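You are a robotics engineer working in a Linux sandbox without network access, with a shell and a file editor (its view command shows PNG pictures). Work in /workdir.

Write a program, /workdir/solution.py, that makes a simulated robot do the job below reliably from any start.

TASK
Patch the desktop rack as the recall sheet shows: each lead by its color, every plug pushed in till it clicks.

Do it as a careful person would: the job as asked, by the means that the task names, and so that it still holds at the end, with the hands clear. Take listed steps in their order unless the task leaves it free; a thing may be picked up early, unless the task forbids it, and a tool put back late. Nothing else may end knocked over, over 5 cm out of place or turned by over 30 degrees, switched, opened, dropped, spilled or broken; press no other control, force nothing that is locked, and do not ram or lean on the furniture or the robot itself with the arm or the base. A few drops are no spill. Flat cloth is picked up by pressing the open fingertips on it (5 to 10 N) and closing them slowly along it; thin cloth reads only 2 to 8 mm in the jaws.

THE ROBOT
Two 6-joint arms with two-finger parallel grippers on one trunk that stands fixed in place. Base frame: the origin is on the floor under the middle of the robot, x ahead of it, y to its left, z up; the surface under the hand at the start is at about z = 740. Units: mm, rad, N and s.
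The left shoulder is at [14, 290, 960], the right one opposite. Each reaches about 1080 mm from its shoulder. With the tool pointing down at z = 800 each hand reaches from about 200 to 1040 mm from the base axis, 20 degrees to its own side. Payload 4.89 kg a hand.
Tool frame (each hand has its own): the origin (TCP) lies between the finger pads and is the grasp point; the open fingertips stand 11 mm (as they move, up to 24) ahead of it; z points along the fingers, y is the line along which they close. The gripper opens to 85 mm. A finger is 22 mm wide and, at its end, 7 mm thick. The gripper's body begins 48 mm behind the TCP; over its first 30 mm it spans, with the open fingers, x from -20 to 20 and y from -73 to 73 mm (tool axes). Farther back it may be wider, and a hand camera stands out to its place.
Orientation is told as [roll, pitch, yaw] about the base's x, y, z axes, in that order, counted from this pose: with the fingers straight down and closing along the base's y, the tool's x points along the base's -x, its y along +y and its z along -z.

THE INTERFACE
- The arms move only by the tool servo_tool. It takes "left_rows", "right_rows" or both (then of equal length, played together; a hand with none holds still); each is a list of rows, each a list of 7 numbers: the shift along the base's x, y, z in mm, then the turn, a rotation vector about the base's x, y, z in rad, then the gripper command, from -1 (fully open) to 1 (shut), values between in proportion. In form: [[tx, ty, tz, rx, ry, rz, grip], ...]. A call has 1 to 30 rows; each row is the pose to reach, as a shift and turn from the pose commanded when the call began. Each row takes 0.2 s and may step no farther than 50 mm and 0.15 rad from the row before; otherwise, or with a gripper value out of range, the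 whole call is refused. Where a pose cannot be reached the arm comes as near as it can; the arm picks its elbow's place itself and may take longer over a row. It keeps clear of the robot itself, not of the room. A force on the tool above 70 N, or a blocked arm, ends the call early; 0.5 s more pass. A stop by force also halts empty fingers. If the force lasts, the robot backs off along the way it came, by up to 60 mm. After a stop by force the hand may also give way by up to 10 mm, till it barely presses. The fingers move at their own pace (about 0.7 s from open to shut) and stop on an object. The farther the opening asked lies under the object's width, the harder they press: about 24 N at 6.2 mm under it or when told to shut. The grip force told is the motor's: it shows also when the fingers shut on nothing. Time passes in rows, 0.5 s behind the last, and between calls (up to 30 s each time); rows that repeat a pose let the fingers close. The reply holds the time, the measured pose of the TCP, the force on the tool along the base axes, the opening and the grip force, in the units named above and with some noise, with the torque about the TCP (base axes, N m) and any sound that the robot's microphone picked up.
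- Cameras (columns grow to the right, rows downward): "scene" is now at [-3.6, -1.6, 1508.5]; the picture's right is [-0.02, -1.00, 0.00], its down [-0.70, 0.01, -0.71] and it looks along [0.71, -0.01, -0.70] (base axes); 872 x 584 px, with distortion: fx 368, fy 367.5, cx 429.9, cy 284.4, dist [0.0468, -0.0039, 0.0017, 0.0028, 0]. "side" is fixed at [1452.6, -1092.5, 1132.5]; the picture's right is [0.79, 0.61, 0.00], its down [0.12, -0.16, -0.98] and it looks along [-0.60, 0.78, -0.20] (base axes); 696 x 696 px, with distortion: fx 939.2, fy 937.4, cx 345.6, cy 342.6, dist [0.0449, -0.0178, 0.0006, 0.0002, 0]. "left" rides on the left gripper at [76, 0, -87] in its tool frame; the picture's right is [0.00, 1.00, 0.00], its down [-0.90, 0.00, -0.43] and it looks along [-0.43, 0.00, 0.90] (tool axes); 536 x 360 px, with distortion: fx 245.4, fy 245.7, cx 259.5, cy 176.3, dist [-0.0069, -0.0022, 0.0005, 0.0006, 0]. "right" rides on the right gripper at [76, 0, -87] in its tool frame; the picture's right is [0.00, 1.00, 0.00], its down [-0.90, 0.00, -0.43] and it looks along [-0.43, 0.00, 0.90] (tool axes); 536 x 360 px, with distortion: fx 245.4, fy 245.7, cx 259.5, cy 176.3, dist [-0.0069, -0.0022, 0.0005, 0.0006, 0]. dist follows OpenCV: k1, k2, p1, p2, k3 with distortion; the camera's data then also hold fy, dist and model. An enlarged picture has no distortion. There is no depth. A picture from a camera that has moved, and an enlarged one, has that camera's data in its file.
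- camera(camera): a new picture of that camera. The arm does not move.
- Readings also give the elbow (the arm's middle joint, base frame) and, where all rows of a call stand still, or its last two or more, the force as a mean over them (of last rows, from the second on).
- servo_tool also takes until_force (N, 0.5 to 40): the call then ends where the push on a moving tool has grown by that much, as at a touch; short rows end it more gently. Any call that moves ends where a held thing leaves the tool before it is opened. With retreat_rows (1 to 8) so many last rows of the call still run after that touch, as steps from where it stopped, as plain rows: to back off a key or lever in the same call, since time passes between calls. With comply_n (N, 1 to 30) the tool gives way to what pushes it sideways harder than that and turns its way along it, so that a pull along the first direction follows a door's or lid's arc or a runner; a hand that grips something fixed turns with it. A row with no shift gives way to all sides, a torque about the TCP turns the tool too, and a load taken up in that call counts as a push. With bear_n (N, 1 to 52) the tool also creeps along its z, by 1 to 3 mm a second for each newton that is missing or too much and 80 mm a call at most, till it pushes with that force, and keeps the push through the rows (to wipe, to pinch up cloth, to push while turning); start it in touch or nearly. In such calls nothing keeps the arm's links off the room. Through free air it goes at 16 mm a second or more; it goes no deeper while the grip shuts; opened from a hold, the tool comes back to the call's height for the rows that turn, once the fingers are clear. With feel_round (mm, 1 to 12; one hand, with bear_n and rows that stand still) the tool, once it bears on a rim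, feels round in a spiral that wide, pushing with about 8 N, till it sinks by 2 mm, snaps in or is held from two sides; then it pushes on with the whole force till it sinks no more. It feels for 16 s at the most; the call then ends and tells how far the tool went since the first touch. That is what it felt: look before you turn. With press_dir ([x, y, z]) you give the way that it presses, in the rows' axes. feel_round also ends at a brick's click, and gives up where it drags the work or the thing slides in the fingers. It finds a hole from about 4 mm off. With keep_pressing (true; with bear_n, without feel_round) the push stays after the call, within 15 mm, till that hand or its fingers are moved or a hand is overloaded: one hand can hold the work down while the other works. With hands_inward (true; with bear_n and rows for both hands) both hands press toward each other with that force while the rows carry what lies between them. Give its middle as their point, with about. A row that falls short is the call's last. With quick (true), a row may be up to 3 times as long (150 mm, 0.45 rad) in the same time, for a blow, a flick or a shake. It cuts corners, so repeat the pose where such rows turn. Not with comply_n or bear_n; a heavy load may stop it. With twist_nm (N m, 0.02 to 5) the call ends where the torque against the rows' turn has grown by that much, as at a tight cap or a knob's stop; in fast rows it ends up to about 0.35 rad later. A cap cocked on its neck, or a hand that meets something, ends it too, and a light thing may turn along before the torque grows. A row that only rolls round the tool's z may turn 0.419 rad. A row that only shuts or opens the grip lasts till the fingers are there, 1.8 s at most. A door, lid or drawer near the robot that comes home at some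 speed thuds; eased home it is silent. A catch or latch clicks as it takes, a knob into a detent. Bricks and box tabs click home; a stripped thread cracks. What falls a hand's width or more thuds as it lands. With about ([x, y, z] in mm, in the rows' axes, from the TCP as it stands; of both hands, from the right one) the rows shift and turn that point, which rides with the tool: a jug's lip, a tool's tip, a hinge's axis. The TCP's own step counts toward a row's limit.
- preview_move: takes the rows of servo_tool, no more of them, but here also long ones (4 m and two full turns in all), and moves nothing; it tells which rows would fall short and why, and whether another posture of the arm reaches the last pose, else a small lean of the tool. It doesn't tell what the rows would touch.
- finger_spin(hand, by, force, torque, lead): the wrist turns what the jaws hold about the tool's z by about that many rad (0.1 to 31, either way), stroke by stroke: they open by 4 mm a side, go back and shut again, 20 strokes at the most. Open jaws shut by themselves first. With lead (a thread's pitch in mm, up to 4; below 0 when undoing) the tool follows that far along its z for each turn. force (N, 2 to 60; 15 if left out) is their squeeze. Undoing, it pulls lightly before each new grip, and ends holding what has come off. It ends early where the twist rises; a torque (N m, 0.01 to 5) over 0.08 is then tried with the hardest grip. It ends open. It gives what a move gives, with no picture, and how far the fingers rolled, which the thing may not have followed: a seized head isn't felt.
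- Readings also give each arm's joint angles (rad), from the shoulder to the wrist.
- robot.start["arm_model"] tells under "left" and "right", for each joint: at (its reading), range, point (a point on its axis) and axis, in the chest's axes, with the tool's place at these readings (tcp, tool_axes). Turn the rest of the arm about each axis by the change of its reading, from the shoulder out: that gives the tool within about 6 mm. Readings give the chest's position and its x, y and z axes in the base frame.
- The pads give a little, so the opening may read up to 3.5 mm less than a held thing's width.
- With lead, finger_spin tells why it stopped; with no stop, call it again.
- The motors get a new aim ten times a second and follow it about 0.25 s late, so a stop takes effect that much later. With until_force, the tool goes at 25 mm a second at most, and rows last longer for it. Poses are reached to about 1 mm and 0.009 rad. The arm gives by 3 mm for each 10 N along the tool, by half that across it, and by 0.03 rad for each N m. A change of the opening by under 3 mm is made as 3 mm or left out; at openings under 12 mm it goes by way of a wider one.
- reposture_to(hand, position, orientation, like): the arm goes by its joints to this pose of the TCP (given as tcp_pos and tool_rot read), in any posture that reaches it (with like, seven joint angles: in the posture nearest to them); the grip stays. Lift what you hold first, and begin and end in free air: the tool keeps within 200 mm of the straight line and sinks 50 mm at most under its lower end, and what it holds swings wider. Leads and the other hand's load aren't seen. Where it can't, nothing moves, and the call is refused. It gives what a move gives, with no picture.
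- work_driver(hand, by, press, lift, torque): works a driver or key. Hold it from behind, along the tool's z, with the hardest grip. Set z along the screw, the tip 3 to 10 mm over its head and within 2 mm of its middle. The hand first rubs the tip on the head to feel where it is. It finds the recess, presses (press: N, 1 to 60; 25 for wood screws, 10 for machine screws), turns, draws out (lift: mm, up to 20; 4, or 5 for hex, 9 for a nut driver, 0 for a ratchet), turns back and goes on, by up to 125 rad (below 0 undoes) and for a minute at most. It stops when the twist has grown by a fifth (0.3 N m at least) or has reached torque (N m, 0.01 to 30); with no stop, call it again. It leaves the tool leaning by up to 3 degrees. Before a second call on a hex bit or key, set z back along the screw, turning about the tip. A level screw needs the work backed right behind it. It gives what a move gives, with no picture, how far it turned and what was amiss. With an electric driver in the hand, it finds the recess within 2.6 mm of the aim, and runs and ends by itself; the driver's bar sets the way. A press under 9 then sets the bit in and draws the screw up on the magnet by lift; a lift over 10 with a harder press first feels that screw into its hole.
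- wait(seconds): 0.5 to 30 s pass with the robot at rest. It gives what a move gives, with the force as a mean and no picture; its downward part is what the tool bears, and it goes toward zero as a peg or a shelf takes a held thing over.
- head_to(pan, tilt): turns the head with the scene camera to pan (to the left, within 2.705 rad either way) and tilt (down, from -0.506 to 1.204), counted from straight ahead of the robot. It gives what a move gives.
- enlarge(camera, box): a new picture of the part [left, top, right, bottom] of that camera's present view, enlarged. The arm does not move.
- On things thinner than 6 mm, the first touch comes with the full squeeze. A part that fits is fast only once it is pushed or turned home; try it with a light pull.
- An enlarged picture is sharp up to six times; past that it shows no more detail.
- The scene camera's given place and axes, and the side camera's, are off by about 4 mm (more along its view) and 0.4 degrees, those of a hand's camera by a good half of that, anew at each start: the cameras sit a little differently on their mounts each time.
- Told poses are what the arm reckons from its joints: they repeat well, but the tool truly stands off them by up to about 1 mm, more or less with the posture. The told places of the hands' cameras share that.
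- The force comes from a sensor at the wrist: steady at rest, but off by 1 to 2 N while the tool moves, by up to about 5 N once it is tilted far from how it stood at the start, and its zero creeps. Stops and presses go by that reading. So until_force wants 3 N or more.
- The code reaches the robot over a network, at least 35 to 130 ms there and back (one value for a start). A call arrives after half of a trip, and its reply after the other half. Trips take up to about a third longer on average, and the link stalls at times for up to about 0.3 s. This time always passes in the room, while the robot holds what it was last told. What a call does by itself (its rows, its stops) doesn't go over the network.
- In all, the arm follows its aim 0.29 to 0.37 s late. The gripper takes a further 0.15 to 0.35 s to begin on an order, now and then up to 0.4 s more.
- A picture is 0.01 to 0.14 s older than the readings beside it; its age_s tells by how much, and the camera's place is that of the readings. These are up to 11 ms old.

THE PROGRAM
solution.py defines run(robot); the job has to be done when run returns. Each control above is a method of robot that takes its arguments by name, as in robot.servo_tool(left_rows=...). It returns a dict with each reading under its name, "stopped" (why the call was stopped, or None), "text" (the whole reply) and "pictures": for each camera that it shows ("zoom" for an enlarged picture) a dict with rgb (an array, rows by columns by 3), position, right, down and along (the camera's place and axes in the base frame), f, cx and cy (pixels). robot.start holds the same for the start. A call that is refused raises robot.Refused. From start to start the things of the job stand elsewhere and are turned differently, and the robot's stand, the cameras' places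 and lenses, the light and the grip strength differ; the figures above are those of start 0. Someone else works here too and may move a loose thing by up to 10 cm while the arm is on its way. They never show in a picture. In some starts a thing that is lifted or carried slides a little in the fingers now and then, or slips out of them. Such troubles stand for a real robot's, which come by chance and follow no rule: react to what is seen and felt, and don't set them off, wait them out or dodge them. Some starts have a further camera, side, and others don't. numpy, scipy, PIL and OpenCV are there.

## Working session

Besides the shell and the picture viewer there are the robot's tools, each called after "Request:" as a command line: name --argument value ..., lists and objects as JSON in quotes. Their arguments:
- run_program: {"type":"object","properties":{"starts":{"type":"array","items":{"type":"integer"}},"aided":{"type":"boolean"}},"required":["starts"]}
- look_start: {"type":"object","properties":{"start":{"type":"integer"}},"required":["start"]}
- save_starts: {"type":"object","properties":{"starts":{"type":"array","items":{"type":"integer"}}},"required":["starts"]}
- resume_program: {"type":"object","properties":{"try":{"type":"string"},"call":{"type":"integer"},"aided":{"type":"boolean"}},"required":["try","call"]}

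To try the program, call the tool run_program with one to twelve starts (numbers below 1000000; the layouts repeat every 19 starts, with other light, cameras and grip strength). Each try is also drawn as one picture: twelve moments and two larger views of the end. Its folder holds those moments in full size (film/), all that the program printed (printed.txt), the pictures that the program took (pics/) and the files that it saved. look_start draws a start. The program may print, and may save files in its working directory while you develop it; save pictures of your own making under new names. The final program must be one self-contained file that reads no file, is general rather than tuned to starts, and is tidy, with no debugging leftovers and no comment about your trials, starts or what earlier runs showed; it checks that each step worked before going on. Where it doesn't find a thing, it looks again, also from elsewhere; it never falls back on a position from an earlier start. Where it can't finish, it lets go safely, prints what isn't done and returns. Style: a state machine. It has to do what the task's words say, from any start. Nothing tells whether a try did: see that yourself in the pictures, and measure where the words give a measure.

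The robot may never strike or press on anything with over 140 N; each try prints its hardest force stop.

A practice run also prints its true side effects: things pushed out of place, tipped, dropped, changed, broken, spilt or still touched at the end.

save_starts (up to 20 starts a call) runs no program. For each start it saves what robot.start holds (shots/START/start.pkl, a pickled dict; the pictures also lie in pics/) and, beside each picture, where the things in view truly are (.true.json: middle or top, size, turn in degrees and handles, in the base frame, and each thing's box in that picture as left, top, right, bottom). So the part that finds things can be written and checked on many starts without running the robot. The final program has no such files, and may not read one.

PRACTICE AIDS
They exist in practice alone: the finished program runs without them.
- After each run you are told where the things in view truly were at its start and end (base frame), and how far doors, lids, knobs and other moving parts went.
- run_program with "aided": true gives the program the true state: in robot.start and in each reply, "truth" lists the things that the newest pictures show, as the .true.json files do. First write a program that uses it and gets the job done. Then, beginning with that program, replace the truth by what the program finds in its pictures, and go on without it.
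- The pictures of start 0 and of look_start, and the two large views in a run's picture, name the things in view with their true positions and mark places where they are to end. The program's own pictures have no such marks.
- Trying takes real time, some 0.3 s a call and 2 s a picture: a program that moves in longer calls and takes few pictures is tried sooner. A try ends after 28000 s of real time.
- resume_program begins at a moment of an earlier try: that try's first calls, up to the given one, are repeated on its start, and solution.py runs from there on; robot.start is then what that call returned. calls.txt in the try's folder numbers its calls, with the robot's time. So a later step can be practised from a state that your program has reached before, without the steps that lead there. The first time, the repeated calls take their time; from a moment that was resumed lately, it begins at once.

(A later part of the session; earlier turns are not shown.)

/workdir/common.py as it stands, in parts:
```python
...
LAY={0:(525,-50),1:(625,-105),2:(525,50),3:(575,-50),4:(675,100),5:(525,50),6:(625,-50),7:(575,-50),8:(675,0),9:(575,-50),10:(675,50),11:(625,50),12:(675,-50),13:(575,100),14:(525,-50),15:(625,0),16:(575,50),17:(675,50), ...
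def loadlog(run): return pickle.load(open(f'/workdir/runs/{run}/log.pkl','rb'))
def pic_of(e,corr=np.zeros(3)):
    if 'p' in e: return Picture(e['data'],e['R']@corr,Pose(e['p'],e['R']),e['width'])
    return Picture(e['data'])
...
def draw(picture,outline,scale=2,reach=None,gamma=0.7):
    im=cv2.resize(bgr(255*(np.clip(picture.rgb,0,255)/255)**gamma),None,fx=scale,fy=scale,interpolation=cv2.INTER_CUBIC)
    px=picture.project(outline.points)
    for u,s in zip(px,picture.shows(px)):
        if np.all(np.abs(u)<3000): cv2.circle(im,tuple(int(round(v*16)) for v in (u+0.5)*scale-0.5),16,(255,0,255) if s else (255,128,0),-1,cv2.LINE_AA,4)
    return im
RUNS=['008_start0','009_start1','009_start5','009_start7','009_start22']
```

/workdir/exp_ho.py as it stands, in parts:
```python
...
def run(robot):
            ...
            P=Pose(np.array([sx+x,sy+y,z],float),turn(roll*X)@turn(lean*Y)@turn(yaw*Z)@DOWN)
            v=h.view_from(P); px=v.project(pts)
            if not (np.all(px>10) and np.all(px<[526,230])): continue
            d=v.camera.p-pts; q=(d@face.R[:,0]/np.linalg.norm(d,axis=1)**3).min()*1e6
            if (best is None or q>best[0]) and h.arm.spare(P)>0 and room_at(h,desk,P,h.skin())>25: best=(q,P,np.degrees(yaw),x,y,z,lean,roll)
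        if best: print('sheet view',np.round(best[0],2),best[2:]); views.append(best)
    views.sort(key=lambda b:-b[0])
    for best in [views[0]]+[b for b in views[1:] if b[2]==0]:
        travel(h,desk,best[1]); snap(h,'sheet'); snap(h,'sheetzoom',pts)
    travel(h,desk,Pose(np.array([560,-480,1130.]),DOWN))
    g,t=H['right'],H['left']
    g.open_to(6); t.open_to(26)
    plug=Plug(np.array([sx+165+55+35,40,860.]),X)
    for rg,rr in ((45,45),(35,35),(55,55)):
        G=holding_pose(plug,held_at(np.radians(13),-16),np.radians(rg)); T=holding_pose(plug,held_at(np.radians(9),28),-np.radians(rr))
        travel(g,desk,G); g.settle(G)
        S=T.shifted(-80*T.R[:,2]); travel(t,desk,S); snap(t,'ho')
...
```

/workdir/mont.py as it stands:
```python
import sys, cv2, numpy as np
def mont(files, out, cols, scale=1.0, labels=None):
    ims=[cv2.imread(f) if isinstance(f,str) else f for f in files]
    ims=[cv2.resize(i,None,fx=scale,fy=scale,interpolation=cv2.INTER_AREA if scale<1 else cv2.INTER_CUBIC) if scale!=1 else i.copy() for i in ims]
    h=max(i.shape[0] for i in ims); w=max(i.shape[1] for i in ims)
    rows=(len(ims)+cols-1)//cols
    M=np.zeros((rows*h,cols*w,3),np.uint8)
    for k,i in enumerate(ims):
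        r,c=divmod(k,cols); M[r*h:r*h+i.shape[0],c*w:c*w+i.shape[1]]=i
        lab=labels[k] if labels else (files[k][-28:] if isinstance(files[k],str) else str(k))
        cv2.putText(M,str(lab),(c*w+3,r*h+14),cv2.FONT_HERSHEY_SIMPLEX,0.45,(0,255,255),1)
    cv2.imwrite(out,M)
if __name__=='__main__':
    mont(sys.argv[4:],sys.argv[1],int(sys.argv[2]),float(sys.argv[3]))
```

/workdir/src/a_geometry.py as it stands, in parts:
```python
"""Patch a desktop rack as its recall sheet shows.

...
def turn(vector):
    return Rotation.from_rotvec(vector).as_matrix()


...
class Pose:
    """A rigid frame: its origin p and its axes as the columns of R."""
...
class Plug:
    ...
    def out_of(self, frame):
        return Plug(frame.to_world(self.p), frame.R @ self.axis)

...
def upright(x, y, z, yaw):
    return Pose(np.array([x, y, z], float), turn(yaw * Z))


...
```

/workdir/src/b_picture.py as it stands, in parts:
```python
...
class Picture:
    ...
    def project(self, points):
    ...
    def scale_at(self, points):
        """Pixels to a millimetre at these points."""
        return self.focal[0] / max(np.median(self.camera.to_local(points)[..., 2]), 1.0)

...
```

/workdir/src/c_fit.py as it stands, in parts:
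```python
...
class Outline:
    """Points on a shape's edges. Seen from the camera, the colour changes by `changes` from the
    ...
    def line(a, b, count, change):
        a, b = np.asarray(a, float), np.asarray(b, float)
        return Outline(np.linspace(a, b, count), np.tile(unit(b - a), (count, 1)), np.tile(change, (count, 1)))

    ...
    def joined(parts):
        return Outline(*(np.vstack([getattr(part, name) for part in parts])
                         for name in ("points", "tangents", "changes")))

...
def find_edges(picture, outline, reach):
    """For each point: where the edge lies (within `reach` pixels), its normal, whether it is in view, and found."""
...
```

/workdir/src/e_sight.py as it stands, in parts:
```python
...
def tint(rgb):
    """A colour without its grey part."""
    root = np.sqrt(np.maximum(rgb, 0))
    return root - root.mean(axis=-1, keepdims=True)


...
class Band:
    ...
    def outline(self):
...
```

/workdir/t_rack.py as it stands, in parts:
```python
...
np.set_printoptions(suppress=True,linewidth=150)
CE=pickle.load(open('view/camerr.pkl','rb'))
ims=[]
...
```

View /workdir/view/m.png

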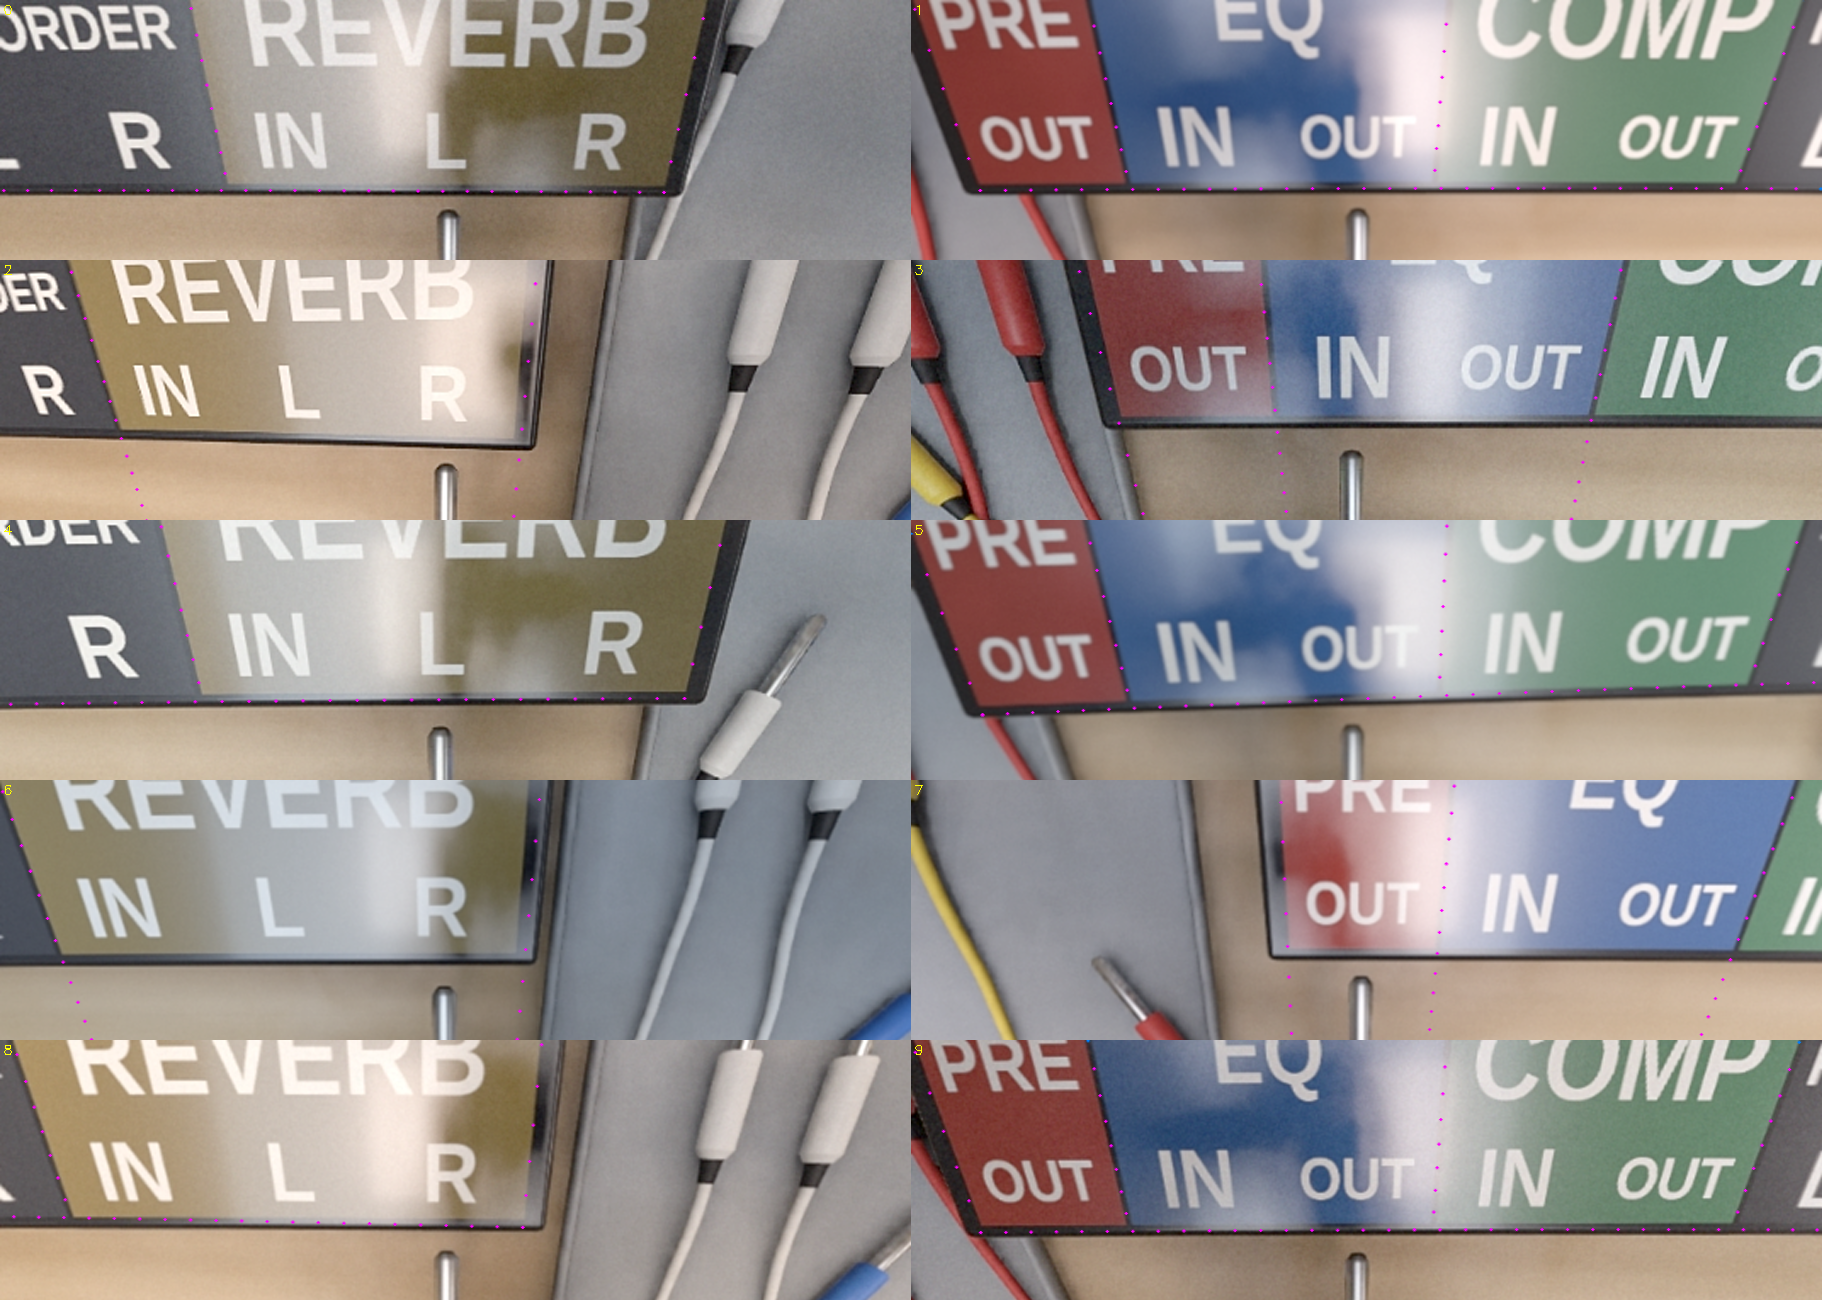

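```bash
cd /workdir && cat > t_cal.py <<'EOF'
from common import *
np.set_printoptions(suppress=True,linewidth=150)
CE=pickle.load(open('view/camerr.pkl','rb'))
def band_outline(bounds,low,high,edge):
    parts=[Outline.line([low+4,y,0],[high-4,y,0],22,tint(a)-tint(b)) for a,b,y in zip(PANEL_COLOURS,PANEL_COLOURS[1:],bounds[1:])]
    for c,a,b in zip(PANEL_COLOURS,bounds,bounds[1:]):
        ch=edge(c)
        if ch is None: continue
        parts+=[Outline.line([high,a+4,0],[high,b-4,0],8,ch),Outline.line([low,b-4,0],[low,a+4,0],8,ch)]
    parts+=[Outline.line([low+4,bounds[0],0],[high-4,bounds[0],0],16,edge(PANEL_COLOURS[0])),Outline.line([high-4,bounds[-1],0],[low+4,bounds[-1],0],16,edge(PANEL_COLOURS[-1]))]
    return parts
def rack_outline(g):
    top,low,high,front,end,half=g
    b=np.array([-end,-140,-70,0,70,end]); b[1:-1]*=half
    parts=band_outline(b,low,high,lambda c:-tint(c) if np.ptp(c)>20 else None)+[Outline.line([front,-176,0],[front,176,0],80,BRIGHTER)]
    return Outline.joined(parts).out_of(Pose(top*Z,np.eye(3)))
def sheet_outline(g):
    slope,low,high,pitch,end,length=g
    b=np.array([-end,-4*pitch,-2*pitch,0,2*pitch,end])
    parts=band_outline(b,low,high,lambda c:BRIGHTER)+[Outline.line([-length,200,0],[-length,-200,0],30,-BRIGHTER),Outline.line([0,-200,0],[0,200,0],30,ANY_CHANGE)]
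    parts+=[Outline.line([-length+10,-210,0],[-10,-210,0],20,ANY_CHANGE),Outline.line([-10,210,0],[-length+10,210,0],20,ANY_CHANGE)]
    return Outline.joined(parts).out_of(Pose(np.zeros(3),turn(slope*Y)))
def bundle(items,outline,g,gs,vs,reaches):
    V=np.zeros((len(items),4)); g=np.array(g,float); g0=g.copy(); n=len(g)
    mv=lambda f,v:Pose(f.p+v[:3],turn(v[3]*Z)@f.R)
    for reach in reaches:
        E=[]
        for (p,f),v in zip(items,V):
            o=outline(g).out_of(mv(f,v)); E.append(find_edges(p,o,max(2,reach*p.scale_at(o.points))))
        def cost(x):
            o=outline(x[:n]); r=[(x[:n]-g0)/gs]
            for (p,f),v,(pl,ac,seen,found) in zip(items,x[n:].reshape(-1,4),E):
                m=((p.project(o.out_of(mv(f,v)).points)-pl)*ac).sum(1)[found]/max(.6,reach*.3); r+=[np.sign(m)*np.sqrt(np.log1p(m*m)),v/vs]
            return np.concatenate(r)
        s=least_squares(cost,np.r_[g,V.ravel()],max_nfev=6,x_scale=np.r_[gs,np.tile(vs,len(items))]); g=s.x[:n]; V=s.x[n:].reshape(-1,4); print(g.round(3),round(s.cost))
    return g,V,[outline(g).out_of(mv(f,v)) for (p,f),v in zip(items,V)]
R=[];S=[];labs=[]
for run in RUNS:
    L=loadlog(run); t=[t for e in L for t in e['truth'] if t['name']=='desktop rack'][0]; rack=upright(*t['centre'][:2],740,np.radians(t['yaw']-90)); sx,sy=LAY[int(run.split('start')[1])%19]
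    for e in L:
        if 'p' not in e: continue
        p=pic_of(e,CE[(run,e['hand'])][:3])
        if e['tag'] in('look','rack','lookout','after'): R.append((p,rack)); labs.append((run,e['tag'],e['hand']))
        if e['tag'] in('sheet','sheetzoom','lookout','rack'): S.append((p,upright(sx+102,sy,740,0)))
g,V,O=bundle(R,rack_outline,[80.7,-53,53,55,175,1],[1,2,2,2,2,.0001],[1,1,.7,.01],(3,1.5,.8))
for l,v in zip(labs,V): print(l,v[:3].round(1),np.degrees(v[3]).round(2))
g,V,O=bundle(S,sheet_outline,[1.047,-266,-179,39.6,198,306],[.05,5,5,1,3,5],[5,3,1,.01],(10,6,3,1.5)); print(V.mean(0),V.std(0))
mont([draw(p,o,1.1) for (p,f),o in list(zip(S,O))[:6]],'view/m.png',3)
EOF
python3 t_cal.py
```

```text
[ 81.178 -53.515  51.715  53.707 174.534   1.   ] 705
[ 81.178 -53.59   51.678  53.706 174.549   1.   ] 815
[ 81.18  -53.63   51.606  53.722 174.549   1.   ] 760
('008_start0', 'lookout', 'left') [ 0.1  0.1 -0.1] -0.27
('008_start0', 'lookout', 'right') [ 2.3 -1.   0.5] 0.07
('008_start0', 'rack', 'right') [ 1.1 -0.4  0.5] -0.15
('008_start0', 'look', 'left') [ 0.7 -0.3 -0.7] -0.16
('008_start0', 'after', 'left') [-0.1  0.4 -0.3] -0.02
('008_start0', 'look', 'right') [ 1.2 -0.3  0. ] -0.12
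('008_start0', 'after', 'right') [ 1.  -0.2  0.1] -0.09
('009_start1', 'lookout', 'left') [-1.7 -2.6  0.7] 0.04
('009_start1', 'lookout', 'right') [0.9 1.5 1. ] -0.28
('009_start1', 'rack', 'right') [1.2 1.1 0.8] -0.28
('009_start1', 'rack', 'right') [0.8 1.  0.6] -0.14
('009_start1', 'look', 'left') [ 0.  -0.8  0.5] -0.1
('009_start1', 'after', 'left') [-1.3 -0.8  0.6] 0.25
('009_start1', 'look', 'right') [ 0.   0.3 -0. ] 0.15
('009_start1', 'after', 'right') [-0.3  0.5 -0.1] -0.03
('009_start5', 'lookout', 'left') [ 0.5  0.4 -0.6] 0.18
('009_start5', 'lookout', 'right') [ 0.6 -1.8 -0.7] 0.49
('009_start5', 'rack', 'right') [ 0.  -2.  -0.8] 0.41
('009_start5', 'look', 'left') [-1.1  0.1 -0.1] 1.18
('009_start5', 'after', 'left') [-0.1  1.5  0.1] 0.56
('009_start5', 'look', 'right') [-2.4 -0.4 -0.2] 1.31
('009_start5', 'after', 'right') [ 0. -0. -0.] -0.0
('009_start7', 'lookout', 'left') [0.4 0.4 0.2] -0.16
('009_start7', 'lookout', 'right') [-0.2 -1.4 -0.2] 0.17
('009_start7', 'rack', 'right') [-0.1 -1.  -0.5] 0.11
('009_start7', 'rack', 'right') [ 0.2 -0.8 -0.7] 0.09
('009_start7', 'look', 'left') [ 0.9 -0.2 -0.4] -0.1
('009_start7', 'after', 'left') [-0. -0. -0.] -0.0
('009_start7', 'look', 'right') [ 0.1 -0.2 -0.6] 0.07
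('009_start7', 'after', 'right') [-0.1 -0.3 -0.4] -0.11
('009_start22', 'lookout', 'left') [2.1 0.6 0.3] -0.15
('009_start22', 'lookout', 'right') [-2.9  0.3  0.2] 0.35
('009_start22', 'rack', 'right') [-2.4  0.7  0. ] 0.21
('009_start22', 'rack', 'right') [-1.5  0.1 -0. ] 0.3
('009_start22', 'look', 'left') [ 1.5  0.5 -0.1] 0.02
('009_start22', 'after', 'left') [-0.  0. -0.] -0.0
('009_start22', 'look', 'right') [-0.3 -0.2  0.2] 0.23
('009_start22', 'after', 'right') [-1.9 -0.3  0.4] -0.22
[   1.047 -263.086 -173.631   41.093  202.817  306.294] 379
[   1.051 -262.869 -173.317   41.107  202.759  306.042] 430
[   1.051 -263.49  -174.      41.108  202.689  306.627] 612
[   1.051 -263.682 -174.218   41.124  202.722  306.814] 826
[-0.38324231  0.69586697  0.01269967 -0.00082283] [7.50722723 2.78331342 0.80188887 0.00725739]
```

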